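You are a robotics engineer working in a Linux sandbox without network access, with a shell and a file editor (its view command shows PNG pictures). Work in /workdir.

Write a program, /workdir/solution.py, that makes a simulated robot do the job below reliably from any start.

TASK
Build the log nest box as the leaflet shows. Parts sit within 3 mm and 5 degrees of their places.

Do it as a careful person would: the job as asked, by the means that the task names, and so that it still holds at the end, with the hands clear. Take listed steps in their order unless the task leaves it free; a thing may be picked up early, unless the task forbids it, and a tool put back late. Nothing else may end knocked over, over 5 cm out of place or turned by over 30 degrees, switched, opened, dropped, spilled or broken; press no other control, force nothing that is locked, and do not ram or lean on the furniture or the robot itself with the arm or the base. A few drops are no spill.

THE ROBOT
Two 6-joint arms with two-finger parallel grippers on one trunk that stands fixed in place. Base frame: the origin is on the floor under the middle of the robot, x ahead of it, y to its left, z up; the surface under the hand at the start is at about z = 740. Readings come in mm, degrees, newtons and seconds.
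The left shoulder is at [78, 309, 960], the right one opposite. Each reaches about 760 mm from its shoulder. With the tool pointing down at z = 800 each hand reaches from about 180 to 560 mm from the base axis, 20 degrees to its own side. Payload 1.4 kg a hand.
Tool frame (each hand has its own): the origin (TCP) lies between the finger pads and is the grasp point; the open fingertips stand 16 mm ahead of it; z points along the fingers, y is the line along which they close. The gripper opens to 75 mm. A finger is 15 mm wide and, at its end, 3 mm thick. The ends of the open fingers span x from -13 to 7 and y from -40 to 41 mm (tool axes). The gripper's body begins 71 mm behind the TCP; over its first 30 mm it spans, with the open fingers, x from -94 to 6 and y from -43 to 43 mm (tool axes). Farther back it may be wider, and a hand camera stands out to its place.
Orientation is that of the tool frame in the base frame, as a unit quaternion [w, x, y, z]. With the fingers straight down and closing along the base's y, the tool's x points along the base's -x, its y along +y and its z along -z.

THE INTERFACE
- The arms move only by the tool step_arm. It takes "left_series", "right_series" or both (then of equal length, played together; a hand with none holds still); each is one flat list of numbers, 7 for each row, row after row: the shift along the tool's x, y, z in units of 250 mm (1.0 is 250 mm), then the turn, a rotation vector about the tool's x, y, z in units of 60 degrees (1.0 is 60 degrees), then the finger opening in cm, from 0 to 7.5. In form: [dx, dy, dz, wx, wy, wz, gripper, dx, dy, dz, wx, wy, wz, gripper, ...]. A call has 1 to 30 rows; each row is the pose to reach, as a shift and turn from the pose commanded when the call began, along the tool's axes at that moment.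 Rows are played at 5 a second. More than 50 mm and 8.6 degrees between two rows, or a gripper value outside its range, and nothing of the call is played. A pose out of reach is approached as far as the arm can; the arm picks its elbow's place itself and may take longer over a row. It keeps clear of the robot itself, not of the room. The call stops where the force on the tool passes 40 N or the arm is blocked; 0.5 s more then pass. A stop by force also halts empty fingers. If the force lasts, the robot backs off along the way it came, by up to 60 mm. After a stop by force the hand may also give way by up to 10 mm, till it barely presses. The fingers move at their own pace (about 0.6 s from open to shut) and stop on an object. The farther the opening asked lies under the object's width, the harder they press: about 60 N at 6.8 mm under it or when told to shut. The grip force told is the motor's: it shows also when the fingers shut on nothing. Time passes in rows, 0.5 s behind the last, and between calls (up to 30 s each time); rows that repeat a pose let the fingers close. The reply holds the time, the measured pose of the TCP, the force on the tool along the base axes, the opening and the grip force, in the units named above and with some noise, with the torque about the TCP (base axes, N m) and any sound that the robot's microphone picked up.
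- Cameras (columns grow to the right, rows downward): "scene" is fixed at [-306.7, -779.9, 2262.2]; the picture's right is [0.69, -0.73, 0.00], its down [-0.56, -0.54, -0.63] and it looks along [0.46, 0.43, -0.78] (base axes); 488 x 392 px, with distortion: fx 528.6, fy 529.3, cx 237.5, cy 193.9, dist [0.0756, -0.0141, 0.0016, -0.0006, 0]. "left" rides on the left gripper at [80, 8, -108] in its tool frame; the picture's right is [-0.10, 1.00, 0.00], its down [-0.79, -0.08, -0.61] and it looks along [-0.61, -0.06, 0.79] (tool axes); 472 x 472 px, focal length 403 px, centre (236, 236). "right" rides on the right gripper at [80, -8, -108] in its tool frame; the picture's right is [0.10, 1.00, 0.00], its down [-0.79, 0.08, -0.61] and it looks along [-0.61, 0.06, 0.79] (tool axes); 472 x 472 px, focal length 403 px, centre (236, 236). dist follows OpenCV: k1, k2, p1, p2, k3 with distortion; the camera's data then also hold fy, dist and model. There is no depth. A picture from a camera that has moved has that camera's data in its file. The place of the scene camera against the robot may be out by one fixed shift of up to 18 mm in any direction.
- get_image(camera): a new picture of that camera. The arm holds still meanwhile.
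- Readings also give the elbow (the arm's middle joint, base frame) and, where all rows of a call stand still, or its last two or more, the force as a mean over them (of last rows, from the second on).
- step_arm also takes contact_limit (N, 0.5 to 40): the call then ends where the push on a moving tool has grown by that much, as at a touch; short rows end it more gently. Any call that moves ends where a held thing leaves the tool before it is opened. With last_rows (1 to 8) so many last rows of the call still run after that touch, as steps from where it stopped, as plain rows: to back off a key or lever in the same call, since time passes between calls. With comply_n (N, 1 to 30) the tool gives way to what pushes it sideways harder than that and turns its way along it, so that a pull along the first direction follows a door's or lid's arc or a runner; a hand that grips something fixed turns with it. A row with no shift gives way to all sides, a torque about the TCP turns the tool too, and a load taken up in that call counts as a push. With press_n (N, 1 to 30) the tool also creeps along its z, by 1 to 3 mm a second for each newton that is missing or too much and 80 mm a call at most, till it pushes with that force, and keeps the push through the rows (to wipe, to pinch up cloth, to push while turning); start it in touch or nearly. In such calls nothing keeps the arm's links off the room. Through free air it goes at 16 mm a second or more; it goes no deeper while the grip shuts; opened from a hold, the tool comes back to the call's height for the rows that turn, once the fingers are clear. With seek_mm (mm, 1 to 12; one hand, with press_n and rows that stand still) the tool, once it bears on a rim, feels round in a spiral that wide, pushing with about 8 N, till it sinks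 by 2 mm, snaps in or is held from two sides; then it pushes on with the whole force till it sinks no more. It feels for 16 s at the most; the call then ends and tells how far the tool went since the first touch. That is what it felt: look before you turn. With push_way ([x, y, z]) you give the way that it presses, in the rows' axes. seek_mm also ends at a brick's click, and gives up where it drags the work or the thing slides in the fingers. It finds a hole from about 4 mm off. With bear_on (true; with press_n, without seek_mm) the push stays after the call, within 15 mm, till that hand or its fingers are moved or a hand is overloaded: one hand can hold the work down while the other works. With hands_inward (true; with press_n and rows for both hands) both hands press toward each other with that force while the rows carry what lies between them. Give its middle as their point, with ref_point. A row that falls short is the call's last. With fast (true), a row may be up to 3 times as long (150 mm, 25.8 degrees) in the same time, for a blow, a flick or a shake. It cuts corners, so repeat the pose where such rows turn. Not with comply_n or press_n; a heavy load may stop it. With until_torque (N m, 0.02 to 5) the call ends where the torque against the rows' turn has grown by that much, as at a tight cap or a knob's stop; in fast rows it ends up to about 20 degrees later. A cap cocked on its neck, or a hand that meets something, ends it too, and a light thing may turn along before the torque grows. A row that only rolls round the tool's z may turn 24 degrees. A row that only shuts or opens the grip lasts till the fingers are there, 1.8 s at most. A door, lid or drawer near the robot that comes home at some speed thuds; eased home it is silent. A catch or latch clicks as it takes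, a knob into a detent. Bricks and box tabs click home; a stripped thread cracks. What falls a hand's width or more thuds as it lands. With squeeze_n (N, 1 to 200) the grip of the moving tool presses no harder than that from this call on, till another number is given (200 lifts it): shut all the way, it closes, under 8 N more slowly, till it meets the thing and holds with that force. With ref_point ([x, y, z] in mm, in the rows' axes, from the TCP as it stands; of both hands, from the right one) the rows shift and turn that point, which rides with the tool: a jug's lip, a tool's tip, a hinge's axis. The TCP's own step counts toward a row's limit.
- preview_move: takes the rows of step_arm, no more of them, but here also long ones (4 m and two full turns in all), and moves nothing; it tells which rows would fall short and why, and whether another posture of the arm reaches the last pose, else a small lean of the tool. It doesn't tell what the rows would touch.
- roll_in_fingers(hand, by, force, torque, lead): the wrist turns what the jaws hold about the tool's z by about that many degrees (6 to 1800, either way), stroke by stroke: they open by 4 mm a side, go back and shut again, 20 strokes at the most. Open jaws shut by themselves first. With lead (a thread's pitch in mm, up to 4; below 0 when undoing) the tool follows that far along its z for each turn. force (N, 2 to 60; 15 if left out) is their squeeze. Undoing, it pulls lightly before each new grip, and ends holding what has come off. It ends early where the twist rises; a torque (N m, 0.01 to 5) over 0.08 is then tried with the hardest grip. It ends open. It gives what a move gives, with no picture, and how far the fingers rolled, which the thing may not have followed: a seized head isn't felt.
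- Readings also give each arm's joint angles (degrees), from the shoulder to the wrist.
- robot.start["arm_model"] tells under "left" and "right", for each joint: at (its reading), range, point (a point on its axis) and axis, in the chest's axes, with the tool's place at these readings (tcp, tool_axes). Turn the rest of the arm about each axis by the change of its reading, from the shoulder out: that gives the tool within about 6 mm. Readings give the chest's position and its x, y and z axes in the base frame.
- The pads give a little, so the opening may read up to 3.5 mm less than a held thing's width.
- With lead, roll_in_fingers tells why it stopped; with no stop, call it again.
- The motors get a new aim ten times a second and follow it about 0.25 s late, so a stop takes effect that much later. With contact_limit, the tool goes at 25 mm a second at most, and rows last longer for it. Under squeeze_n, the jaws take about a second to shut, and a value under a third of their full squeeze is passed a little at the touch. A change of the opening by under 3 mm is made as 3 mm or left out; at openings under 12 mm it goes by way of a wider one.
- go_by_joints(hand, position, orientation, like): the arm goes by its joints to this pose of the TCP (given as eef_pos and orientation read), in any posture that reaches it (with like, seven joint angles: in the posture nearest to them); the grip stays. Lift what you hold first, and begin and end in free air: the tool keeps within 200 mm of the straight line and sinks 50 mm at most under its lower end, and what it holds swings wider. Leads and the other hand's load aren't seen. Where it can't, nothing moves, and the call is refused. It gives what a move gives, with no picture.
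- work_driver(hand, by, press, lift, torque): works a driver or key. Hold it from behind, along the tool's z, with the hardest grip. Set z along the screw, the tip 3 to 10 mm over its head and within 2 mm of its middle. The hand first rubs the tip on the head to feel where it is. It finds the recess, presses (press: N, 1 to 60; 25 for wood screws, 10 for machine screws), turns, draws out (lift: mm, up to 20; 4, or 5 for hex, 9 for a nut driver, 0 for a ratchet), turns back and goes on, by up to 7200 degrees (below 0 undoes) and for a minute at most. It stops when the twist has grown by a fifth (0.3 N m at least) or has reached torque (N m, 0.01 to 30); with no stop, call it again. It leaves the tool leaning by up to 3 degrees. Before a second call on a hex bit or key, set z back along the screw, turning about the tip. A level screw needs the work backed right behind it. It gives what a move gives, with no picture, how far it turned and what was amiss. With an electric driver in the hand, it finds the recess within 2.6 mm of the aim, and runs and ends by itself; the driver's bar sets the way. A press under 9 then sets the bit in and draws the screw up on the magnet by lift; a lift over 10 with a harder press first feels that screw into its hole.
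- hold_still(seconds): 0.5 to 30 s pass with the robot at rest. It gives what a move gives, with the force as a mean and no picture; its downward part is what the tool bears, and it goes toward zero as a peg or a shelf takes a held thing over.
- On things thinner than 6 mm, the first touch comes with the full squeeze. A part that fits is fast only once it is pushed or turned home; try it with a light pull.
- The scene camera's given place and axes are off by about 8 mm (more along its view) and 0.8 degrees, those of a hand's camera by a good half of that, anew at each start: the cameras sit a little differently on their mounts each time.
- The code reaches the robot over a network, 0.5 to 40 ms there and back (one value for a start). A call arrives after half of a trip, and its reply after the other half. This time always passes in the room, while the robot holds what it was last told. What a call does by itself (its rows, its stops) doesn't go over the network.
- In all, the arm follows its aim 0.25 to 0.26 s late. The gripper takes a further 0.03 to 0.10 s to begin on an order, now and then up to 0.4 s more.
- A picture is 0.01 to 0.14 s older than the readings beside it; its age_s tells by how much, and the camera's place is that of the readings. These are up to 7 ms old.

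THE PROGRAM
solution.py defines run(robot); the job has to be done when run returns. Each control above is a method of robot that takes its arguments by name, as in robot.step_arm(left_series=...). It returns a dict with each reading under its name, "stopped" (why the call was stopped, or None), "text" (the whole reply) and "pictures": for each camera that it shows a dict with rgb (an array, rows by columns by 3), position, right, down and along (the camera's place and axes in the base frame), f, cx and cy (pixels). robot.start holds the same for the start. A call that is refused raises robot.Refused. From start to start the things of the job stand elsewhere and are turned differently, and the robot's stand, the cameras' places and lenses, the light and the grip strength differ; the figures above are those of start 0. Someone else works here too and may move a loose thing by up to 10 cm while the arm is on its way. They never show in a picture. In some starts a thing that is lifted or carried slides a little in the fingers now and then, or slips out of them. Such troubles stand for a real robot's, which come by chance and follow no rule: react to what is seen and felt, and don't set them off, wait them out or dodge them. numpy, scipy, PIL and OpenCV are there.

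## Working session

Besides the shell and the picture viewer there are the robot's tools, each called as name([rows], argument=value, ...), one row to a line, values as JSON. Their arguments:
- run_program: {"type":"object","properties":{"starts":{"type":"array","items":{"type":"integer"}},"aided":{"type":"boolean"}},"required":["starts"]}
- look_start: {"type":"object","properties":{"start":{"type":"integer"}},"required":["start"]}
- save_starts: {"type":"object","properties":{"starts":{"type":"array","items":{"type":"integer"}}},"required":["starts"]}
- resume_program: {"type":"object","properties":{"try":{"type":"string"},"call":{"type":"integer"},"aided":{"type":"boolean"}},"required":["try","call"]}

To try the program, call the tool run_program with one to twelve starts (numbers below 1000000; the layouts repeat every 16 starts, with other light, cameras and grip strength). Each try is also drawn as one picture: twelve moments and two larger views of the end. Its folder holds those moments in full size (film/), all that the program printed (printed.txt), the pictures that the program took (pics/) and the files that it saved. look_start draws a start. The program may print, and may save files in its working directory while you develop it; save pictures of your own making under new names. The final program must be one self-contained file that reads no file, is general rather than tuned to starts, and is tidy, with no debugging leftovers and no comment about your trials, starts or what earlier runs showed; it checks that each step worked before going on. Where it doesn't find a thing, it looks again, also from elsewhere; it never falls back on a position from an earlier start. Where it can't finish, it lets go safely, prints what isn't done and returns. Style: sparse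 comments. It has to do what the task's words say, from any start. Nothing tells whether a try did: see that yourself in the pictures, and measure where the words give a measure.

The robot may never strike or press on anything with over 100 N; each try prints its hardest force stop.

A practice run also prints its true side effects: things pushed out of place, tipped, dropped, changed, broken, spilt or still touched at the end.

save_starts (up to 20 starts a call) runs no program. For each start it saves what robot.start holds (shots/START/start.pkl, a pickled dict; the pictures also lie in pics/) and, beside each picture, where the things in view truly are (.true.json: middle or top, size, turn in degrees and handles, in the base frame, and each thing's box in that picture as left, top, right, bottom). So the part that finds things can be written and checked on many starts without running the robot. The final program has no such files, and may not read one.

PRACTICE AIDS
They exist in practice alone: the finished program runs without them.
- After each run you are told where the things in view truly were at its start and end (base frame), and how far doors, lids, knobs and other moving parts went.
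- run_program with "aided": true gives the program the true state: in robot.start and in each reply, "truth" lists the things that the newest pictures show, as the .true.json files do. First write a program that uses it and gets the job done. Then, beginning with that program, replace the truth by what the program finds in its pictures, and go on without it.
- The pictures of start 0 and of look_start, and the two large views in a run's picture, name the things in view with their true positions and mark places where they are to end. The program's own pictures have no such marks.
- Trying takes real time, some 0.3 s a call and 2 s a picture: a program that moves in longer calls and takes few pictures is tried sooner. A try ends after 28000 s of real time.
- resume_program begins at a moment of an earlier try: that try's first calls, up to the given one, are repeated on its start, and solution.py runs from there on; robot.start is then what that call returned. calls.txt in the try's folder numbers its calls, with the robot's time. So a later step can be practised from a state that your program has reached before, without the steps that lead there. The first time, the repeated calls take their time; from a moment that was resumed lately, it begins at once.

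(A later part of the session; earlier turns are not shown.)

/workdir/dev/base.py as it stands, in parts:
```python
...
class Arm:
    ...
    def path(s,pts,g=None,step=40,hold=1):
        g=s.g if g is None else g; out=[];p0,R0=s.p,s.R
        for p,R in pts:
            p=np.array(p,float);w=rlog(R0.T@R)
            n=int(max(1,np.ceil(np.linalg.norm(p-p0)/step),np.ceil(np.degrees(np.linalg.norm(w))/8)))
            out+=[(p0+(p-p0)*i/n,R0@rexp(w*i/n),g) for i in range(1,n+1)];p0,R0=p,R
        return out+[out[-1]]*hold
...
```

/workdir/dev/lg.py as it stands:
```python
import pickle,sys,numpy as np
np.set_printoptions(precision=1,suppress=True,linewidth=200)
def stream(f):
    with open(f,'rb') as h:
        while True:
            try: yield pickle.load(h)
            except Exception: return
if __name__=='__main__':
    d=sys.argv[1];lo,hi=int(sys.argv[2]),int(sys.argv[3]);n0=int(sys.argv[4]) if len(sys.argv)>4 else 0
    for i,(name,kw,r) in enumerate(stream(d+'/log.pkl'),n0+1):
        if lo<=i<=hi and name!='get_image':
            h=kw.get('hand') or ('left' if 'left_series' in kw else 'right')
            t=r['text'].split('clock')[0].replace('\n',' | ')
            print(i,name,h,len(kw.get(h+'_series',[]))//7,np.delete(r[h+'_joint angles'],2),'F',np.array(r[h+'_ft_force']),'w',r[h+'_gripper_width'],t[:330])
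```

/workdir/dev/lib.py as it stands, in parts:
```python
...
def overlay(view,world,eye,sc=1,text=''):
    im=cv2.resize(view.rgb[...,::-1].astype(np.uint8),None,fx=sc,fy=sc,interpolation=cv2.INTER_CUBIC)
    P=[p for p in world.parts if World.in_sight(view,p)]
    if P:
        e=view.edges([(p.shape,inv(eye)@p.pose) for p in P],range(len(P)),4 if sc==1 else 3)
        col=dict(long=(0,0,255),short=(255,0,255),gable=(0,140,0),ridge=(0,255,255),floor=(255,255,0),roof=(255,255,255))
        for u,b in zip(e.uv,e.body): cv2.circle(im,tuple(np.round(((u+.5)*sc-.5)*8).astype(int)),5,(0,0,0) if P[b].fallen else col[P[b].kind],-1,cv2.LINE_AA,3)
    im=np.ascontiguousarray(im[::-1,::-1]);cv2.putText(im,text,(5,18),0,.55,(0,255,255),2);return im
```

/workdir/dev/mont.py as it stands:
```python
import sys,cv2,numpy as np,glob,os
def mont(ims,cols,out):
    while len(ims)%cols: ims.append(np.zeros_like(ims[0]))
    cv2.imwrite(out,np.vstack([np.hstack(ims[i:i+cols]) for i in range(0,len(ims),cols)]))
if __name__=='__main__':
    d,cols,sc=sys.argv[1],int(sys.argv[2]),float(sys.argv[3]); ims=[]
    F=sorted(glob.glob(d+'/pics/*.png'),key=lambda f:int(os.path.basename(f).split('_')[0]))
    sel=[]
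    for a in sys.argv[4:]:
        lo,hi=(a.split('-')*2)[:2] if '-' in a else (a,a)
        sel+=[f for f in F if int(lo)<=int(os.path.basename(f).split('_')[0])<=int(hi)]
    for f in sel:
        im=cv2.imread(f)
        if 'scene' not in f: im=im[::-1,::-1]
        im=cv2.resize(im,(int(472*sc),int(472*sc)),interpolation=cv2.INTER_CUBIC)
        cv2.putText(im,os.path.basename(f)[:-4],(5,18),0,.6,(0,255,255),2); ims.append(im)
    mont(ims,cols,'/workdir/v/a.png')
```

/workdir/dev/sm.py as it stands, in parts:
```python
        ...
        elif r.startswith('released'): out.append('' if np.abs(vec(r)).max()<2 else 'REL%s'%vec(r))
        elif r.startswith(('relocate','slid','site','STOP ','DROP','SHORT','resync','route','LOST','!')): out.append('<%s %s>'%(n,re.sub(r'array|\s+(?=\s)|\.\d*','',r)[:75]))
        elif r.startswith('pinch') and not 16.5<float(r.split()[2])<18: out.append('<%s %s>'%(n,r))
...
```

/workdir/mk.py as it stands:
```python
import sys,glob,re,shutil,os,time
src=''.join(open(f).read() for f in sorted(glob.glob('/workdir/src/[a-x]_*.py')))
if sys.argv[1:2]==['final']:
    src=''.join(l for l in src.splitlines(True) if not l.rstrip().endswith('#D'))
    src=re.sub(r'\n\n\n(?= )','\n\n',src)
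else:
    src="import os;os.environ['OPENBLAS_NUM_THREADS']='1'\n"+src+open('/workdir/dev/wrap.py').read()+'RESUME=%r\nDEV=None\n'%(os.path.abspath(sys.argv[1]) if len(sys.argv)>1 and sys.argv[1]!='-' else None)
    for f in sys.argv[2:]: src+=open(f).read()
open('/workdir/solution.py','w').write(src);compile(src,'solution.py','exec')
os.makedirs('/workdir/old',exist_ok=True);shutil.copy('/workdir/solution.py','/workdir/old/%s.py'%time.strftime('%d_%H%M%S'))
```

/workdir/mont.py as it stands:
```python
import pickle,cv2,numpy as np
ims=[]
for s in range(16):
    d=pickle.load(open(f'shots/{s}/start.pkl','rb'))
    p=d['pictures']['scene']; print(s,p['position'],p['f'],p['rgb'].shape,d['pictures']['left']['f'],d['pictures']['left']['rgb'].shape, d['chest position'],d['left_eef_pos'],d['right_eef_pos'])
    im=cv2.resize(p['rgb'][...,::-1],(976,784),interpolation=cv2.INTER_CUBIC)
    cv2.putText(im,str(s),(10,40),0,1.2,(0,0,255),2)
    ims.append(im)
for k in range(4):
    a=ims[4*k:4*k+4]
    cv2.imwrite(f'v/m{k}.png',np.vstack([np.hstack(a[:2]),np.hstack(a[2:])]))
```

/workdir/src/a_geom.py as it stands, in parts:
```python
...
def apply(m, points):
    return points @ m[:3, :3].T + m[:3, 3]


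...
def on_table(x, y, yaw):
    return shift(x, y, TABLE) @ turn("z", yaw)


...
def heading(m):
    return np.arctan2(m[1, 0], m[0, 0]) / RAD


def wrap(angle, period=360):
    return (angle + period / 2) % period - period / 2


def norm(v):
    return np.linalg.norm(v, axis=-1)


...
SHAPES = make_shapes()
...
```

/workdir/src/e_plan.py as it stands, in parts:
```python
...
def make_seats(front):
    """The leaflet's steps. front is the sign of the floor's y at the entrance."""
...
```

```bash
cd /workdir && sed -i 's/P\[b\]\.fallen/P[b].roll/' dev/lib.py && grep -n "fallen" dev/*.py | cut -c1-160; python3 mk.py && echo built
```

```text
dev/pre.py:13:        old='play' not in p.__dict__;p.__dict__={**Part(p.kind,p.local,90*p.__dict__.get('fallen',0)).__dict__,**p.__dict__}
built
```

run_program(starts=[0,7,9,1,2,5], aided=true)

```text
start 0: the program ran to its end; ended at 734 s after 432 calls; force stops 0; side effects: none; picture: runs/013_start0/film.png
truly, at the start (base frame, mm): nest box floor middle [591.0, 58.0, 755.0], turned 94.0 degrees; long log middle [373.0, 283.0, 754.0], turned -78.0 degrees; long log middle [428.0, 264.0, 754.0], turned -90.0 degrees; short log middle [576.0, -117.0, 754.0], turned -5.0 degrees; short log middle [443.0, -163.0, 754.0], turned -1.0 degrees; long log middle [488.0, 268.0, 754.0], turned -92.0 degrees; long log middle [530.0, 275.0, 754.0], turned -91.0 degrees; short log middle [501.0, -232.0, 754.0], turned -24.0 degrees; short log middle [467.0, -460.0, 754.0], turned 163.0 degrees; long log middle [583.0, 306.0, 754.0], turned -91.0 degrees; long log middle [754.0, 235.0, 754.0], turned 102.0 degrees; short log middle [459.0, -311.0, 754.0], turned 4.0 degrees; short log middle [454.0, -387.0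, 754.0], turned 13.0 degrees; long log middle [661.0, 353.0, 754.0], turned -96.0 degrees; long log middle [360.0, 27.0, 754.0], turned -85.0 degrees; holed gable middle [453.0, 433.0, 772.0], turned 28.0 degrees
truly, at the end (base frame, mm): nest box floor middle [449.0, 20.0, 755.0], turned 91.0 degrees; long log middle [451.0, -32.0, 798.0], turned 1.0 degrees; long log middle [450.0, 73.0, 853.0], turned 1.0 degrees; short log middle [388.0, 20.0, 784.0], turned 91.0 degrees; short log middle [512.0, 21.0, 784.0], turned 91.0 degrees; long log middle [450.0, -32.0, 770.0], turned -179.0 degrees; long log middle [449.0, 72.0, 770.0], turned 0.0 degrees; short log middle [513.0, 21.0, 812.0], turned 91.0 degrees; short log middle [389.0, 20.0, 839.0], turned -89.0 degrees; long log middle [450.0, 72.0, 798.0], turned -179.0 degrees; long log middle [452.0, -31.0, 853.0], turned -179.0 degrees; short log middle [388.0, 19.0, 812.0], turned 91.0 degrees; short log middle [512.0, 22.0, 839.0], turned 91.0 degrees; long log middle [449.0, 73.0, 825.0], turned -179.0 degrees; long log middle [451.0, -31.0, 825.0], turned 1.0 degrees; holed gable middle [389.0, 20.0, 885.0], turned -89.0 degrees
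The nest box is built.

start 7: the program ran to its end; ended at 928 s after 553 calls; force stops 0; side effects: none; picture: runs/013_start7/film.png
truly, at the start (base frame, mm): nest box floor middle [616.0, -115.0, 755.0], turned -96.0 degrees; long log middle [388.0, 144.0, 754.0], turned -99.0 degrees; long log middle [417.0, 397.0, 754.0], turned 34.0 degrees; short log middle [440.0, -318.0, 754.0], turned -127.0 degrees; short log middle [402.0, -212.0, 754.0], turned -2.0 degrees; long log middle [330.0, 190.0, 754.0], turned -91.0 degrees; long log middle [478.0, 160.0, 754.0], turned -66.0 degrees; short log middle [434.0, -415.0, 754.0], turned -6.0 degrees; long log middle [566.0, 138.0, 754.0], turned -92.0 degrees; long log middle [627.0, 140.0, 754.0], turned -88.0 degrees; short log middle [413.0, -457.0, 754.0], turned 0.0 degrees; short log middle [527.0, -510.0, 754.0], turned 0.0 degrees; long log middle [684.0, 103.0, 754.0], turned -89.0 degrees; long log middle [378.0, -54.0, 754.0], turned -83.0 degrees; holed gable middle [606.0, 319.0, 772.0], turned -163.0 degrees; plain gable middle [730.0, 101.0, 772.0], turned -82.0 degrees
truly, at the end (base frame, mm): nest box floor middle [438.0, -49.0, 755.0], turned -92.0 degrees; long log middle [442.0, 4.0, 825.0], turned 178.0 degrees; long log middle [439.0, -100.0, 825.0], turned -2.0 degrees; short log middle [377.0, -47.0, 784.0], turned -91.0 degrees; short log middle [501.0, -50.0, 784.0], turned 89.0 degrees; long log middle [440.0, 4.0, 770.0], turned -1.0 degrees; long log middle [438.0, -100.0, 770.0], turned -1.0 degrees; short log middle [379.0, -46.0, 839.0], turned -92.0 degrees; short log middle [502.0, -49.0, 812.0], turned 88.0 degrees; long log middle [438.0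, -100.0, 798.0], turned -1.0 degrees; long log middle [439.0, -99.0, 853.0], turned -2.0 degrees; short log middle [378.0, -46.0, 812.0], turned 88.0 degrees; short log middle [503.0, -49.0, 839.0], turned 88.0 degrees; long log middle [443.0, 5.0, 853.0], turned -2.0 degrees; long log middle [441.0, 4.0, 798.0], turned -1.0 degrees; holed gable middle [380.0, -46.0, 886.0], turned 88.0 degrees
Stopped: the roof could not be seated.
Not done: roof.

start 9: the program ran to its end; ended at 730 s after 428 calls; force stops 0; side effects: none; picture: runs/013_start9/film.png
truly, at the start (base frame, mm): nest box floor middle [451.0, -80.0, 755.0], turned -93.0 degrees; long log middle [283.0, 145.0, 754.0], turned -95.0 degrees; long log middle [424.0, 60.0, 754.0], turned 1.0 degrees; short log middle [198.0, 159.0, 754.0], turned 89.0 degrees; short log middle [289.0, -260.0, 754.0], turned -2.0 degrees; long log middle [328.0, 199.0, 754.0], turned -91.0 degrees; long log middle [384.0, 225.0, 754.0], turned -89.0 degrees; short log middle [284.0, -304.0, 754.0], turned -6.0 degrees; short log middle [315.0, -428.0, 754.0], turned -165.0 degrees; long log middle [430.0, 175.0, 754.0], turned -89.0 degrees; long log middle [611.0, 37.0, 754.0], turned 88.0 degrees; short log middle [379.0, -512.0, 754.0], turned -163.0 degrees; short log middle [286.0, -359.0, 754.0], turned -7.0 degrees; long log middle [233.0, -75.0, 754.0], turned -91.0 degrees; holed gable middle [307.0, 428.0, 772.0], turned -157.0 degrees; plain gable middle [497.0, 378.0, 772.0], turned -124.0 degrees
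truly, at the end (base frame, mm): nest box floor middle [408.0, -33.0, 755.0], turned -92.0 degrees; long log middle [407.0, -84.0, 798.0], turned -2.0 degrees; long log middle [411.0, 20.0, 825.0], turned -1.0 degrees; short log middle [348.0, -30.0, 839.0], turned 89.0 degrees; short log middle [471.0, -35.0, 784.0], turned 88.0 degrees; long log middle [411.0, 20.0, 798.0], turned -2.0 degrees; long log middle [408.0, -84.0, 825.0], turned 179.0 degrees; short log middle [347.0, -30.0, 812.0], turned 88.0 degrees; short log middle [347.0, -31.0, 784.0], turned -92.0 degrees; long log middle [407.0, -85.0, 770.0], turned -2.0 degrees; long log middle [411.0, 21.0, 853.0], turned 179.0 degrees; short log middle [472.0, -33.0, 839.0], turned -91.0 degrees; short log middle [471.0, -34.0, 812.0], turned 89.0 degrees; long log middle [410.0, 19.0, 770.0], turned 178.0 degrees; holed gable middle [348.0, -30.0, 885.0], turned 89.0 degrees; plain gable middle [472.0, -32.0, 885.0], turned 89.0 degrees
The nest box is built.

start 1: the program ran to its end; ended at 744 s after 438 calls; force stops 0; side effects: none; picture: runs/013_start1/film.png
truly, at the start (base frame, mm): nest box floor middle [555.0, -40.0, 755.0], turned -88.0 degrees; long log middle [314.0, 244.0, 754.0], turned -109.0 degrees; long log middle [385.0, 201.0, 754.0], turned -96.0 degrees; short log middle [361.0, -130.0, 754.0], turned 3.0 degrees; short log middle [473.0, -192.0, 754.0], turned -20.0 degrees; long log middle [438.0, 220.0, 754.0], turned -91.0 degrees; long log middle [490.0, 205.0, 754.0], turned -87.0 degrees; short log middle [411.0, -269.0, 754.0], turned -1.0 degrees; short log middle [446.0, -348.0, 754.0], turned -9.0 degrees; long log middle [539.0, 204.0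, 754.0], turned -88.0 degrees; long log middle [596.0, 252.0, 754.0], turned -96.0 degrees; short log middle [324.0, -424.0, 754.0], turned -103.0 degrees; short log middle [575.0, -513.0, 754.0], turned 168.0 degrees; long log middle [653.0, 187.0, 754.0], turned 93.0 degrees; long log middle [305.0, 47.0, 754.0], turned -96.0 degrees; holed gable middle [351.0, 443.0, 772.0], turned -127.0 degrees
truly, at the end (base frame, mm): nest box floor middle [412.0, -28.0, 755.0], turned -92.0 degrees; long log middle [413.0, -80.0, 853.0], turned -1.0 degrees; long log middle [415.0, 24.0, 853.0], turned 179.0 degrees; short log middle [352.0, -27.0, 839.0], turned 89.0 degrees; short log middle [475.0, -30.0, 784.0], turned 89.0 degrees; long log middle [414.0, 24.0, 770.0], turned 178.0 degrees; long log middle [411.0, -80.0, 770.0], turned 178.0 degrees; short log middle [351.0, -27.0, 784.0], turned 89.0 degrees; short log middle [475.0, -30.0, 812.0], turned 89.0 degrees; long log middle [412.0, -80.0, 798.0], turned 179.0 degrees; long log middle [413.0, -81.0, 825.0], turned -1.0 degrees; short log middle [351.0, -27.0, 812.0], turned -91.0 degrees; short log middle [476.0, -29.0, 839.0], turned -91.0 degrees; long log middle [415.0, 23.0, 825.0], turned 179.0 degrees; long log middle [415.0, 24.0, 798.0], turned -1.0 degrees; holed gable middle [352.0, -28.0, 885.0], turned 89.0 degrees
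The nest box is built.

start 2: the program ran to its end; ended at 1009 s after 596 calls; force stops 0; side effects: none; picture: runs/013_start2/film.png
truly, at the start (base frame, mm): nest box floor middle [523.0, -124.0, 755.0], turned 168.0 degrees; long log middle [510.0, 271.0, 754.0], turned 171.0 degrees; long log middle [316.0, 169.0, 754.0], turned -73.0 degrees; short log middle [384.0, -182.0, 754.0], turned 98.0 degrees; short log middle [345.0, -297.0, 754.0], turned 7.0 degrees; long log middle [390.0, 222.0, 754.0], turned -86.0 degrees; long log middle [437.0, 94.0, 754.0], turned -93.0 degrees; short log middle [363.0, -355.0, 754.0], turned -172.0 degrees; short log middle [359.0, -433.0, 754.0], turned 0.0 degrees; long log middle [662.0, 123.0, 754.0], turned 100.0 degrees; long log middle [511.0, 144.0, 754.0], turned 100.0 degrees; short log middle [467.0, -586.0, 754.0], turned -91.0 degrees; short log middle [358.0, -528.0, 754.0], turned -22.0 degrees; long log middle [595.0, 140.0, 754.0], turned -92.0 degrees; long log middle [275.0, -66.0, 754.0], turned -70.0 degrees; holed gable middle [398.0, 404.0, 772.0], turned -23.0 degrees
truly, at the end (base frame, mm): nest box floor middle [379.0, 7.0, 755.0], turned -180.0 degrees; short log middle [380.0, -54.0, 784.0], turned 0.0 degrees; short log middle [379.0, 70.0, 784.0], turned 0.0 degrees; long log middle [432.0, 9.0, 825.0], turned -89.0 degrees; short log middle [381.0, -55.0, 812.0], turned -179.0 degrees; short log middle [380.0, 69.0, 812.0], turned 1.0 degrees; long log middle [432.0, 9.0, 853.0], turned 90.0 degrees; long log middle [431.0, 8.0, 770.0], turned 90.0 degrees; long log middle [328.0, 7.0, 825.0], turned -89.0 degrees; long log middle [432.0, 8.0, 798.0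], turned -90.0 degrees; green roof middle [381.0, 9.0, 909.0], turned -180.0 degrees
The nest box is built.

start 5: the program ran to its end; ended at 855 s after 500 calls; force stops 0; side effects: none; picture: runs/013_start5/film.png
truly, at the start (base frame, mm): nest box floor middle [480.0, 0.0, 755.0], turned -90.0 degrees; long log middle [290.0, 190.0, 754.0], turned -64.0 degrees; long log middle [383.0, 520.0, 754.0], turned -35.0 degrees; short log middle [449.0, -118.0, 754.0], turned 7.0 degrees; short log middle [336.0, -230.0, 754.0], turned 17.0 degrees; long log middle [381.0, 210.0, 754.0], turned -92.0 degrees; long log middle [422.0, 229.0, 754.0], turned -93.0 degrees; short log middle [526.0, -464.0, 754.0], turned 171.0 degrees; short log middle [365.0, -306.0, 754.0], turned 167.0 degrees; long log middle [462.0, 213.0, 754.0], turned 89.0 degrees; long log middle [535.0, 219.0, 754.0], turned -80.0 degrees; short log middle [338.0, -360.0, 754.0], turned 1.0 degrees; short log middle [328.0, -523.0, 754.0], turned 102.0 degrees; long log middle [615.0, 151.0, 754.0], turned -97.0 degrees; long log middle [271.0, -88.0, 754.0], turned -104.0 degrees; holed gable middle [350.0, 384.0, 772.0], turned -24.0 degrees
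truly, at the end (base frame, mm): nest box floor middle [416.0, -18.0, 755.0], turned -89.0 degrees; long log middle [417.0, 34.0, 798.0], turned 0.0 degrees; long log middle [417.0, 34.0, 853.0], turned 1.0 degrees; short log middle [355.0, -18.0, 839.0], turned 90.0 degrees; short log middle [479.0, -17.0, 784.0], turned 90.0 degrees; long log middle [416.0, 34.0, 770.0], turned -179.0 degrees; long log middle [418.0, -70.0, 798.0], turned 0.0 degrees; short log middle [355.0, -18.0, 812.0], turned -90.0 degrees; short log middle [355.0, -18.0, 784.0], turned -90.0 degrees; long log middle [417.0, -70.0, 770.0], turned 1.0 degrees; long log middle [417.0, 35.0, 825.0], turned 1.0 degrees; short log middle [479.0, -17.0, 812.0], turned 90.0 degrees; short log middle [479.0, -17.0, 839.0], turned -90.0 degrees; long log middle [418.0, -70.0, 853.0], turned 1.0 degrees; long log middle [417.0, -69.0, 825.0], turned 1.0 degrees; holed gable middle [355.0, -19.0, 885.0], turned 91.0 degrees
The nest box is built.
```

```bash
cd /workdir && cp -r src old/src_013 && sed -i "s/('relocate','slid'/('relocate','stand up','hand over','handed','locate','slid'/" dev/sm.py && python3 dev/sm.py runs/013* | cut -c1-520
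```

```text
runs/013_start0 s4 <28 site [445 20] 8 now 75 [594 65 755 ]> <28 relocate long [363 30 754 ] ('left', 0, 2)> <40 relocate ridge [437 51 748] ('right', 0, 2)> <45 pinch width 12.9 tilt 0 pitch 15> <64 slid floor True [452 26 755 ] -88 goal [445 20] -90> 
  64:l1l  | 67:l1l aD   | 82:l2l aD   | 97:s1r aD   | 113:s2r aD   | 128:l3l aD   | 144:l4l aD   | 159:s3r aD   | 175:s4r aD   | 190:l5l aD  
  206:l6! <206 relocate long [659 361 753] ('left', -15, 9)>  | 219:l6l aD  
  234:s5r <242 resync False [-0 -0 2 -1 0 -0]> aad ad aD   | 269:s6r aD  
  285:l7! <285 relocate long [754 245 754 ] ('left', 40, 18)> 
  301:l7l aD  s1  | 318:l8l aD  
  333:pg! <333 relocate gable [736 493 772] ('left', 46, 19)> 
  346:pgl ad aD   | 366:hgl aD  
  384:rlr <389 pinch width 12.9 tilt 0 pitch 21> ad aD  
  405:r1r <409 pinch width 13.6 tilt 0 pitch 45> aaD  END t=2574 cpu=81
runs/013_start1 s10 <43 site [400 -20] 6 now 47 [550 -31 755 ]> <43 relocate long [299 51 754 ] ('left', 0, 1)> <57 relocate ridge [351 11 748] ('left', 0, 2)> <62 pinch width 13.2 tilt 0 pitch 15> <71 relocate short [ 358 -124 754 ] ('right', 0, 2)> <92 slid floor True [407 -22 755 ] -90 goal [400 -20] -90> 
  92:l1l  | 95:l1l aD   | 110:l2l aD   | 125:s1r aD   | 141:s2r aD   | 156:l3l aD   | 172:l4l aD   | 187:s3r aD   | 203:s4r aD  
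  218:l5! <218 relocate long [586 262 753] ('left', 8, 8)>  | 232:l5l aD  
  247:l6! <247 relocate long [644 198 753] ('left', 15, 9)>  | 260:l6l aD  
  275:s5r 
  281:s5r aD  s3  | 305:s6r aD   | 320:l7l aD   | 336:l8l aD   | 351:pgl aD   | 367:hgl aD  
  385:rll <389 pinch width 13.0 tilt 0 pitch 15> <391 route left h 815 room 18 wanted 18> aD  
  402:r0! <402 relocate roof [ 694 -273 782] []> <408 pinch width 18.7 tilt 15 pitch 39> <412 slid roof True [ 515 -280 782] 123 goal [ 504 -281] 123> 
  412:r1r <417 pinch width 13.6 tilt 0 pitch 15> aD  END t=2485 cpu=83
runs/013_start2 s7 <35 site [370 0] 7 now 72 [ 524 -139 755 ]> <35 relocate long [277 -75 754 ] ('left', 0, 2)> <48 relocate long [327 159 754] ('left', 0, 1)> <60 relocate ridge [ 342 -111 748] ('right', 0, 2)> <65 pinch width 13.0 tilt 0 pitch 15> <74 relocate short [ 382 -194 754 ] ('right', 0, 2)> <86 relocate long [445 79 754 ] ('left', 0, 2)> <93 STOP stopped in row 4 (left hand): the held thing left the tool; the comman> <93 SHORT e> <93 DROPPED long [446 88 799]> s1 <97 relocate long [445 89 754 ] ('left', 
  195:l3l  | 198:l3l aD   | 213:l4l aD  
  229:s3r <236 route right h 815 room 18 wanted 18> aD   | 245:s4r aD   | 260:l5l aD  
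  276:l6! <276 relocate long [604 120 753] ('left', 8, 7)>  | 289:l6l aD  
  304:s5r ad ad aD  
  337:s6r <350 resync False [ 0 1 -1 0 -0 0]> aaaaD  
  366:l7! <366 relocate long [672 101 753] ('left', 22, 12)> 
  380:l7l aD  <397 stand up long 90 [446 182 749 ] [38, 38] [0, None]> <402 pinch width 26.4 tilt 0 pitch 15> <404 hand over (([374, 153, 906]), 132, ([-42 , -0 , 6]), -1)> <414 handed [-30 -0 39] q 0 w 17>  | 422:l8r aaD   | 441:pgl aaD  
  459:hgl <466 STOP stopped in row 1 (left hand): the held thing left the tool; the comman> <466 SHORT e> <466 DROPPED gable [407 397 828 ]> s1 <470 stand up gable 90 [388 376 749 ] [27, 27] [0, None]> <474 pinch width 62.9 tilt 0 pitch 15> <476 hand over (([463, 163, 955]), 32, ([-50 , 0 , 27]), 1)> <486 handed [-17 -0 53] q 0 w 17> <488 STOP stopped in row 13 (right hand): the held thing left the tool; the comm> <488 SHORT e> <488 DROPPED gable [ 435 -202 884]> s1 <492 stand up gable 90 [ 430 -165 749 ] [25, 23] 
  522:hgl ad ad aD  
  555:rlr <559 pinch width 13.0 tilt 0 pitch 15> aD  
  571:r1r <575 pinch width 13.6 tilt 0 pitch 15> aD  END t=3423 cpu=136
runs/013_start5 s16 <54 site [415 -20] 7 now 16 [487 4 755 ]> <54 relocate long [280 -85 754 ] ('left', 0, 2)> s2 <71 relocate ridge [361 6 748] ('left', 0, 3)> <77 pinch width 12.8 tilt 0 pitch 15> s2 <91 relocate short [ 458 -114 754 ] ('right', 0, 1)> s2 <116 slid floor True [424 -14 755 ] 91 goal [415 -20] 90> s1  | 119:l1l aD   | 135:l2l aD   | 150:s1r aD   | 166:s2r aD  
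  181:l3l ad aD   | 202:l4l aD   | 218:s3r aD   | 234:s4r aD   | 249:l5l aD   | 266:l6l aD   | 281:s5r aD   | 298:s6r aD   | 316:l7l aD  
  332:l8! <332 relocate long [621 157 753] ('left', 15, 8)> 
  345:l8l <352 resync False [ 0 -0 1 -1 0 0]> aaD  
  364:pg! <364 relocate gable [654 365 772] ('left', 22, 11)>  | 377:pgl aD  
  394:hgl <401 STOP stopped in row 6 (left hand): the held thing left the tool; the comman> <401 SHORT e> <401 DROPPED gable [378 343 915]> s2 <407 stand up gable 90 [287 401 749 ] [28, 27] [1, None]> <411 pinch width 62.9 tilt 0 pitch 0> <413 hand over (([547, 185, 931]), 34, ([-50 , 0 , 27]), 1)> <425 handed [-19 -0 54] q 0 w 17>  | 432:hgr aD  
  448:rll <453 pinch width 12.8 tilt 0 pitch 15> aD  
  466:r0! <466 relocate roof [ 560 -286 782] []> <471 pinch width 13.6 tilt 0 pitch 10> <475 slid roof True [ 470 -289 782] -90 goal [ 470 -288] -90> 
  475:r1r <479 pinch width 13.6 tilt 0 pitch 21> <481 route right h 1070 room 4 wanted 18> aD  END t=2809 cpu=100
runs/013_start7 s8 <38 site [445 -40] 10 now 107 [ 628 -114 755 ]> <38 relocate long [390 -53 754 ] ('left', 0, 2)> <50 relocate long [400 144 754 ] ('left', 0, 1)> <62 relocate ridge [489 -68 748] ('right', 0, 2)> <67 pinch width 12.8 tilt 0 pitch 15> <84 slid floor True [450 -48 755 ] -91 goal [445 -40] -90> <84 relocate gable [742 102 772] ('left', 40, 19)> 
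  98:l1l aaaD <117 locate 0 0 [-7 -5 -8 1 -1 -0]>   | 117:l2l aD   | 134:s1r aD  
  150:s2r aD  <165 relocate long [577 139 753] ('left', 8, 7)>  | 179:l3l aD   | 194:l4l aD  
  209:s3r ad aD   | 230:s4r aD   | 245:l5l aD   | 261:l6l aD   | 276:s5r aD  
  292:s6r aD REL[2.2 1.3 1.5 2.2 1.3 2.6] 
  308:l7! <308 relocate long [638 141 754 ] ('left', 15, 9)>  | 322:l7l aaD  
  339:l8! <339 relocate long [696 105 753] ('left', 28, 15)> 
  353:l8l ad aD  
  373:pgl ad ad ad aD REL[ 0.8 -1.9 -0.8  0.8 -2.2  0.2]  | 415:hgl aD  
  433:rlr <438 pinch width 12.8 tilt 0 pitch 15> ad aD REL[0.4 0.4 2.5 0.4 0.2 2.2] 
  454:r0! <454 relocate roof [ 774 -354 782] []> <459 pinch width 0.0 tilt -46 pitch 15> <462 slid roof True [ 775 -354 782] -103 goal [ 585 -339] -103> 
  462:r0! <462 relocate roof [ 775 -354 782] []> <467 pinch width 0.0 tilt -46 pitch 27> <470 slid roof True [ 777 -354 782] -103 goal [ 586 -339] -103> 
  470:r0! <470 relocate roof [ 777 -354 782] []> <478 pinch width 0.0 tilt 52 pitch 15> <481 slid roof True [ 779 -354 782] -103 goal [ 587 -339] -103> 
  485:r0! <485 relocate roof [ 779 -354 782] []> <492 pinch width 0.0 tilt -46 pitch 15> <495 slid roof False [ 780 -354 782] -103 goal [ 589 -339] -103> s1 
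  497:r0! <497 relocate roof [ 796 -356 782] []> <502 pinch width 0.3 tilt -52 pitch 15> <505 slid roof True [ 796 -357 782] -102 goal [ 606 -341] -102> 
  505:r0! <505 relocate roof [ 796 -357 782] []> <510 pinch width 0.0 tilt -52 pitch 15> <513 slid roof True [ 797 -357 782] -101 goal [ 607 -342] -102> 
  513:r0! <513 relocate roof [ 797 -357 782] []> <518 pinch width 0.0 tilt -52 pitch 15> <521 slid roof True [ 799 -358 782] -101 goal [ 608 -342] -101> 
  528:r0! <528 relocate roof [ 800 -357 782] []> 
  528:r0! <528 relocate roof [ 800 -357 782] []> 
  528:r0! <528 relocate roof [ 800 -357 782] []> 
  528:r0! <528 relocate roof [ 800 -357 782] []> <535 ! not seated holed gable True> 
  535:hgl aD  END t=3153 cpu=91
runs/013_start9 s3 <24 SHORT out of reach, approached as far as the arm can: row 7 (row 7: the arm> <24 resync True [ -19 -8 -0 5 -29 -108]> s5 <38 site [400 -20] 6 now 13 [449 -71 755 ]> <38 relocate ridge [ 308 -105 748] ('right', 0, 1)> <42 pinch width 13.0 tilt 0 pitch 15> <50 relocate long [418 69 754 ] ('left', 0, 1)> <72 slid floor True [403 -24 755 ] -90 goal [400 -20] -90> <72 relocate long [229 -70 754 ] ('right', 8, 7)> 
  86:l1l aD  <102 relocate long [604 50 753] ('left', 8, 8)>  | 116:l2l aD   | 131:s1r aaaD   | 151:s2r aD   | 166:l3l aD   | 182:l4l aD   | 197:s3r aD   | 213:s4r aD   | 228:l5l aaD   | 246:l6l aD   | 261:s5r aD  
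  277:s6! <277 relocate short [190 163 753] ('left', -28, 13)>  | 291:s6l aD   | 306:l7r aD   | 322:l8l aD  
  340:pgl aD REL[-1.2 -2.2  1.9 -1.2 -1.8 -0.6] 
  359:hgl ad aD  
  381:rlr <386 pinch width 12.8 tilt 0 pitch 15> aD REL[ 1.2 -0.3  3.2  1.2  0.1  3.3] 
  399:r1r <405 pinch width 13.6 tilt 0 pitch 15> <407 route right h 1070 room 8 wanted 18> <409 resync False [-0 0 1 -0 -0 -0 ]> aD  END t=2499 cpu=75
above 142 med [-0.1  0.2 18.8 -0.1  0.1 18.7] sd [1.2 1.2 2.7 1.2 1.2 2.7]
felt 108 med [0.1 0.1 0.4 0.1 0.1 0.4] sd [0.9 0.8 0.6 0.9 0.8 0.6]
down 108 med [ 0.1 -0.1  0.4  0.1  0.   0.5] sd [0.6 0.6 0.6 0.6 0.7 0.6]
released 108 med [0.  0.1 0.1 0.  0.1 0.1] sd [0.6 0.6 0.6 0.6 0.6 0.5]
in hand 148 med [ 0.1  0.  -0.1  0.   0.  -0.1] sd [1.4 0.1 0.9 0.3 0.5 0.3]
at grasp 213 med [-0.4 -0.1  0.7  0.   0.   0.1] sd [1.5 2.1 1.6 0.3 0.2 0.2]
```

View /workdir/runs/013_start7/film.png

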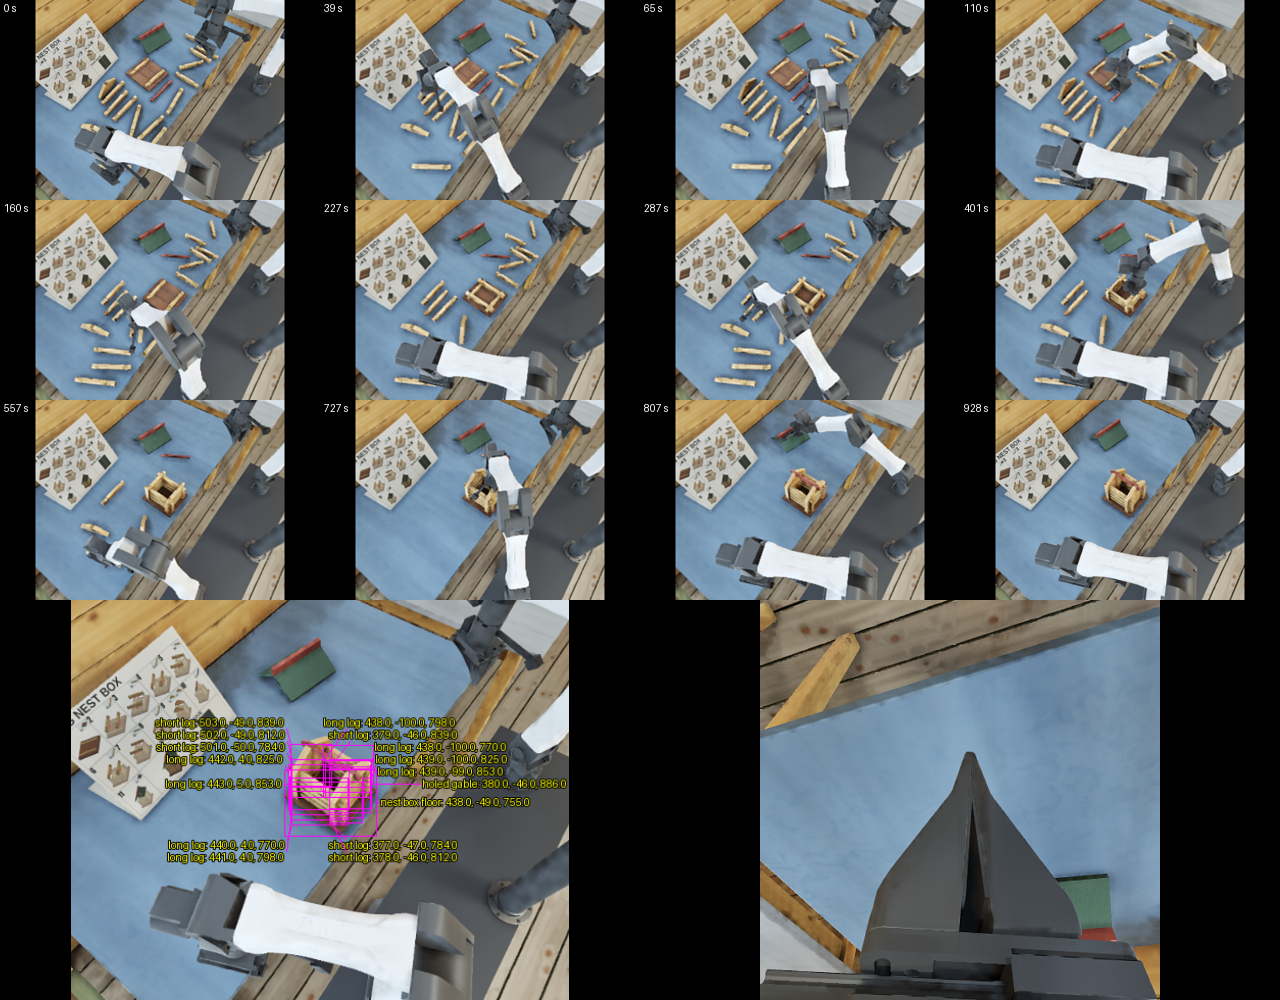

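```bash
cd /workdir && awk '$1>=526' runs/013_start7/notes.txt | cut -c1-170; echo; awk '$1>=22 && $1<=27' runs/013_start9/notes.txt | cut -c1-300; echo; grep -h search runs/013_start5/notes.txt | cut -c1-70 | tr '\n' ';'; echo; awk '$1>=275 && $1<=305' runs/013_start1/notes.txt | cut -c1-140 | grep -v "at grasp\|felt\|hover"; cat dev/ev.py | head -30
```

```text
526 sits? holed gable [ 1.  -2.4  0.5  1.  -3.   1. ] roll -1.0 q 0.91 107
528 sits? holed gable [ 1.2 -2.5 -0.   1.2 -2.6  0.7] roll -0.8 q 0.85 162
528 --- roof plans 0
528 relocate roof [ 800.  -357.2  782.4] []
528 checkpoint t=2982 cpu=86 clock=885
528 --- roof plans 0
528 relocate roof [ 800.  -357.2  782.4] []
528 checkpoint t=2982 cpu=86 clock=885
528 --- roof plans 0
528 relocate roof [ 800.  -357.2  782.4] []
528 checkpoint t=2983 cpu=87 clock=885
528 --- roof plans 0
528 relocate roof [ 800.  -357.2  782.4] []
528 checkpoint t=2983 cpu=87 clock=885
530 sits? plain gable [ 0.8 -1.7  0.4  0.8 -2.4  0.8] roll -0.7 q 0.91 90
533 sits? holed gable [ 1.4 -2.5 -0.   1.4 -3.   0.9] roll -1.0 q 0.90 156
535 sits? holed gable [ 1.7 -2.6  0.1  1.7 -3.   0.9] roll -0.8 q 0.85 82
535 ! not seated holed gable True
535 checkpoint t=3009 cpu=89 clock=896
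535 --- holed gable plans 1 ('left', array([392.5, -43.9, 886.7]), 1.2)
538 follow gable 0.60 0.65 [-0.1  0.3  0.   0.5  0.1  0.1] [-1.1  0.8 -0.7  1.   0.4  0.3]
538 approach gable miss [ 2.6 -0.9  0.5  0.6  0.  -0.5] seen 98 q 0.83 0.76
539 at grasp [ 2.1  0.1  4.9  0.3  0.4 -0.2]
540 at grasp [ 1.6 -0.8  1.6  0.3  0.4 -0.2]
541 pinch width 17.3 tilt 0 pitch 15
543 in hand [0. 0. 0. 0. 0. 0.] seen 92 q 0.76 w 17.3
545 hover [ 1.2  2.1 34.1  1.2  1.7 34.7] roll 0.3 q 0.25/0.80 94 None
547 above [-0.3 -1.  18.7 -0.3 -0.7 18.7] roll -0.1 q 0.34/0.75 84 None
548 felt [ 1.  -1.4  0.9  1.  -1.   1. ] roll -0.3 q 0.34/0.75 84 None
549 down [-0.8 -1.6 -0.1 -0.8 -1.1 -0.3] roll -0.1 q 0.69/0.85 82 None
552 released [-0.1 -0.5 -0.1 -0.1 -0.8  0. ] roll 0.1 q 0.80/0.89 101 None
552 sits? holed gable [ 0.3 -1.5 -0.1  0.3 -2.1  0. ] roll 0.1 q 0.89 101
552 checkpoint t=3146 cpu=91 clock=924
552 GiveUp: the roof could not be seated
553 END t=3153 cpu=91

23 search ['long', 'short', 'gable', 'roof'] 6 leads 287 cells
24 SHORT out of reach, approached as far as the arm can: row 7 (row 7: the arm would meet the robot's body; short by 2.0 mm and 4.0 degrees)
24 resync True [ -19.6   -8.1   -0.7    5.9  -29.7 -108.3]
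26 search ['long', 'short', 'gable', 'roof'] 4 leads 319 cells

19 search ['long', 'short', 'gable'] 9 leads 226 cells;21 search ['long', 'short', 'gable'] 10 leads 209 cells;24 search ['long', 'short'] 6 leads 209 cells;26 search ['long', 'short'] 4 leads 191 cells;28 search ['long', 'short'] 3 leads 159 cells;30 search ['long', 'short'] 3 leads 176 cells;32 search ['long', 'short'] 3 leads 167 cells;34 search ['long', 'short'] 2 leads 165 cells;36 search ['long', 'short'] 2 leads 110 cells;38 search ['long', 'short'] 2 leads 106 cells;40 search ['long', 'short'] 3 leads 97 cells;42 search ['long', 'short'] 2 leads 97 cells;44 search ['long', 'short'] 2 leads 97 cells;46 search ['long', 'short'] 2 leads 71 cells;49 search ['long', 'short'] 2 leads 49 cells;51 search ['short'] 2 leads 47 cells;66 search ['short'] 3 leads 42 cells;69 search ['short'] 2 leads 40 cells;86 search ['short'] 1 leads 38 cells;88 search ['short'] 0 leads 38 cells;103 search ['short'] 1 leads 87 cells;105 search ['short'] 1 leads 89 cells;116 search ['short'] 1 leads 79 cells;403 search ['gable'] 0 leads 171 cells;405 search ['gable'] 1 leads 67 cells;
275 follow long 0.65 0.68 [-0.4 -0.2  0.3  0.3 -0.4  0. ] [-0.3 -0.2  0.1  0.3 -0.8  0. ]
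275 released [-0.4 -0.2 -0.  -0.4 -0.2  0.6] roll 0.1 q 0.86/0.83 229 None
275 sits? long log 6 [ 0.4 -0.2 -0.   0.4  0.1  0.6] roll 0.1 q 0.83 229
275 checkpoint t=1453 cpu=58 clock=462
275 --- short log 5 plans 1 ('right', array([ 579.7, -503.8,  754. ]), 0.8)
278 approach short miss [-0.5  1.  -1.9 -0.1  0.3 -0.1] seen 331 q 0.94 0.97
281 checkpoint t=1481 cpu=59 clock=475
281 --- short log 5 plans 1 ('right', array([ 579.6, -503.4,  754. ]), 1.4)
283 approach short miss [ 1.6 -0.7 -0.3 -0.1  0.1  0.2] seen 239 q 0.93 0.95
286 pinch width 17.2 tilt 0 pitch 27
288 in hand [-0.2  0.1 -0.4  0.2 -0.   0. ] seen 267 q 0.91 w 17.2
292 above [ 0.1  0.7 21.7  0.1  0.9 21.6] roll -0.0 q 0.79/0.83 249 None
294 down [ 0.  -0.5  0.5  0.  -0.6  0.1] roll -0.5 q 0.80/0.85 239 None
297 released [-0.2 -0.7 -0.1 -0.2 -0.7  0. ] roll -0.1 q 0.77/0.73 260 None
297 sits? short log 5 [ 0.  -1.2 -0.1  0.  -1.5  0. ] roll -0.1 q 0.73 260
297 checkpoint t=1579 cpu=62 clock=500
297 search ['long', 'short'] 7 leads 86 cells
299 search ['long', 'short'] 4 leads 86 cells
302 search ['short'] 2 leads 86 cells
305 --- short log 6 plans 1 ('right', array([ 485.2, -404.1,  754. ]), 0.7)
# when parts appear / vanish
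import sys;sys.path.insert(0,'/workdir/dev')
from vw import *
for d in sys.argv[1:]:
    prev=[];out=[]
    for n,h,eye,q,P in (v[:5] for v in stream(d+'/views.pkl')):
        if n>18:
            for sign,A,B in (('+',P,prev),('-',prev,P)):
                for k in KIT:
                    a,b=[x for x in A if x[0]==k],[x for x in B if x[0]==k]
                    if len(a)>len(b):
                        for x in sorted(a,key=lambda x:-min([norm(x[1][:3,3]-y[1][:3,3]) for y in b]+[1e3]))[:len(a)-len(b)]: out.append('%d%s%s%s(%d,%d)'%(n,sign,k,'F'*x[2],*x[1][:2,3]))
        prev=P
    print(d,' '.join(out),'| end',{k:sum(x[0]==k for x in P) for k in KIT if sum(x[0]==k for x in P)!=KIT[k]})
```

```bash
cd /workdir && cat dev/lib.py | head -40; cat > /tmp/t.py <<'E'
import sys;sys.path.insert(0,'/workdir/dev')
from vw import *
L=list(stream('runs/013_start9/log.pkl'))
n=[i for i,l in enumerate(L) if 'truth' in l[2]]
print(len(L),len(n))
for i in n[-40::8]:
    print(i,L[i][0],[(t['name'][:7],t.get('middle'),t.get('turn')) for t in L[i][2]['truth']][-3:],len(L[i][2]['truth']))
print(L[n[-10]][2]['truth'][0])
E
python3 /tmp/t.py | cut -c1-600
```

```text
import os;os.environ['OPENBLAS_NUM_THREADS']='1'
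import pickle,time,json,sys,glob
for f in sorted(glob.glob('/workdir/src/[a-x]_*.py')): exec(compile(open(f).read(),f,'exec'))
np.set_printoptions(precision=2,suppress=True,linewidth=200)
from mont import mont
def note(*a): print(*a)
def truth(s):
    T={}
    for c in ['scene','left','right']:
        for t in json.load(open(f'/workdir/shots/{s}/pics/000_{c}.true.json'))['things']:
            n={'nest box floor':'floor','long log':'long','short log':'short','holed gable':'gable','plain gable':'gable'}[t['name']]
            T[tuple(t['centre'])]=(n,np.array([*t['centre'][:2],t['yaw']],float),t['name'])
    return list(T.values())
def overlay(view,world,eye,sc=1,text=''):
    im=cv2.resize(view.rgb[...,::-1].astype(np.uint8),None,fx=sc,fy=sc,interpolation=cv2.INTER_CUBIC)
    P=[p for p in world.parts if World.in_sight(view,p)]
    if P:
        e=view.edges([(p.shape,inv(eye)@p.pose) for p in P],range(len(P)),4 if sc==1 else 3)
        col=dict(long=(0,0,255),short=(255,0,255),gable=(0,140,0),ridge=(0,255,255),floor=(255,255,0),roof=(255,255,255))
        for u,b in zip(e.uv,e.body): cv2.circle(im,tuple(np.round(((u+.5)*sc-.5)*8).astype(int)),5,(0,0,0) if P[b].roll else col[P[b].kind],-1,cv2.LINE_AA,3)
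    im=np.ascontiguousarray(im[::-1,::-1]);cv2.putText(im,text,(5,18),0,.55,(0,255,255),2);return im
428 428
388 step_arm [('long lo', None, None), ('holed g', None, None), ('plain g', None, None)] 16
396 get_image [('long lo', None, None), ('long lo', None, None), ('holed g', None, None)] 16
404 step_arm [('long lo', None, None), ('holed g', None, None), ('plain g', None, None)] 16
412 step_arm [('long lo', None, None), ('holed g', None, None), ('plain g', None, None)] 16
420 step_arm [('long lo', None, None), ('long lo', None, None), ('holed g', None, None)] 16
{'name': 'nest box floor', 'centre': [408.0, -33.0, 755.0], 'size': [170.0, 190.0, 30.0], 'yaw': -92.0, 'tilt': 0, 'foot_top_z': [740.0, 770.0]}
```

```bash
cd /workdir && cat > dev/tr.py <<'E'
# true offsets of the built parts from their nominal places: python3 dev/tr.py runs
import sys;sys.path.insert(0,'/workdir/dev')
from vw import *
K={'long log':'long','short log':'short','holed gable':'gable','plain gable':'gable','green roof':'roof','nest box floor':'floor'}
A=[]
for d in sys.argv[1:]:
    last={};floor=None;names=set()
    for name,kw,o in stream(d+'/log.pkl'):
        T=o.get('truth',[])
        f=[t for t in T if t['name']=='nest box floor']
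        if not f: continue
        F=on_table(*f[0]['centre'][:2],f[0]['yaw'])
        if floor is not None and abs(wrap(f[0]['yaw']-heading(floor)))>45: last={}
        floor=F
        for t in T:
            k=K.get(t['name'],'ridge')
            for i,s in enumerate(make_seats(1)):
                if s.kind==k:
                    c=apply(F@s.local,SHAPES[k].centre);e=np.array(t['centre'])-c
                    if norm(e)<9: last[i]=(e,wrap(t['yaw']-heading(F@s.local),180),t['tilt'])
    rows=[[last[i][0] for i in g if i in last] for g in [(2*j,2*j+1) for j in range(8)]+[(16,),(17,)]]
    m=np.array([np.mean(r,0) if r else [np.nan]*3 for r in rows]);A.append(m)
    print(d[5:],'x',*['%4.1f'%v for v in m[:,0]],'| y',*['%4.1f'%v for v in m[:,1]],'| z',*['%.0f'%v for v in m[-4:,2]],'| max %.1f'%max([norm(v[0]) for v in last.values()]+[0]),'yaw',max([abs(v[1]) for v in last.values()]+[0]).__round__(),'tilt',max([v[2] for v in last.values()]+[0]),len(last))
import warnings;warnings.simplefilter('ignore')
print('mean',np.nanmean(A,0).T.round(1))
E
python3 dev/tr.py runs/013* runs/012*
```

```text
013_start0 x  0.5  1.0  1.5  1.5  1.0  1.5  2.0  2.0  nan  nan | y  0.0  0.5  0.0  0.0  1.0  1.0  1.0  1.1  nan  nan | z -1 -1 nan nan | max 2.5 yaw 1 tilt 0 15
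013_start1 x  0.5  1.0  1.5  1.0  2.0  2.0  2.0  2.0  nan  nan | y  0.0 -0.5  0.0 -0.5 -1.0  0.0  0.0 -2.2  nan  nan | z -1 -1 nan nan | max 3.2 yaw 1 tilt 0 15
013_start2 x  0.0  0.5  1.0  1.5  1.0  1.5  1.0  1.0  nan  nan | y  0.5  1.0  0.5  0.0  1.0  1.0  1.0  1.0  nan  nan | z -1 -1 nan nan | max 2.4 yaw 1 tilt 180 15
013_start5 x  0.5  1.0  1.5  1.0  1.0  1.0  1.5  1.5  nan  nan | y  0.0  0.5  0.0  0.5  1.0  0.5  0.0 -0.5  nan  nan | z -1 -1 nan nan | max 2.4 yaw 1 tilt 0 16
013_start7 x  1.0  1.0  1.5  2.0  2.5  3.0  3.0  4.0  nan  nan | y  1.0  0.5  1.0  1.5  1.0  1.5  2.0  1.0  nan  nan | z -1 -0 nan nan | max 4.2 yaw 1 tilt 0 16
013_start9 x  0.5  1.0  1.0  1.0  1.5  2.0  2.0  2.0  nan  nan | y  0.0  0.0  1.0  1.0  1.0  1.5  2.0  2.0  nan  nan | z -1 -1 nan nan | max 3.8 yaw 1 tilt 0 16
012_start0 x  1.0  1.0  2.0  2.0  2.0  3.0  2.0  nan  nan  nan | y  0.0  0.0  0.0  0.0  0.0  0.5  0.0  nan  nan  nan | z 4 nan nan nan | max 8.1 yaw 1 tilt 0 14
012_start3 x  0.0  0.0  0.5  1.0  1.5  1.5  1.5  2.0  nan  nan | y  1.0  0.5  0.0  0.0 -1.0 -1.0 -1.0 -1.1  nan  nan | z -1 -1 nan nan | max 2.5 yaw 1 tilt 0 15
012_start7 x  0.5  0.0  1.0  1.0  0.5  1.0  0.5  nan  nan  nan | y  0.0  0.5  1.0  0.5  0.5  0.5  1.0  nan  nan  nan | z 4 nan nan nan | max 8.1 yaw 1 tilt 1 14
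012_start9 x  0.0 -1.0 -0.5 -0.5 -0.5  0.0 -0.5 -0.5  nan  nan | y  0.0 -1.0 -1.0 -1.0 -1.0 -1.0 -1.0 -1.0  nan  nan | z -1 -0 nan nan | max 2.1 yaw 1 tilt 0 16
mean [[ 0.4  0.6  1.1  1.2  1.2  1.6  1.5  1.7  nan  nan]
 [ 0.2  0.2  0.2  0.2  0.2  0.4  0.5  0.   nan  nan]
 [ 0.   0.   0.   0.  -0.8 -0.8  0.  -0.8  nan  nan]]
```

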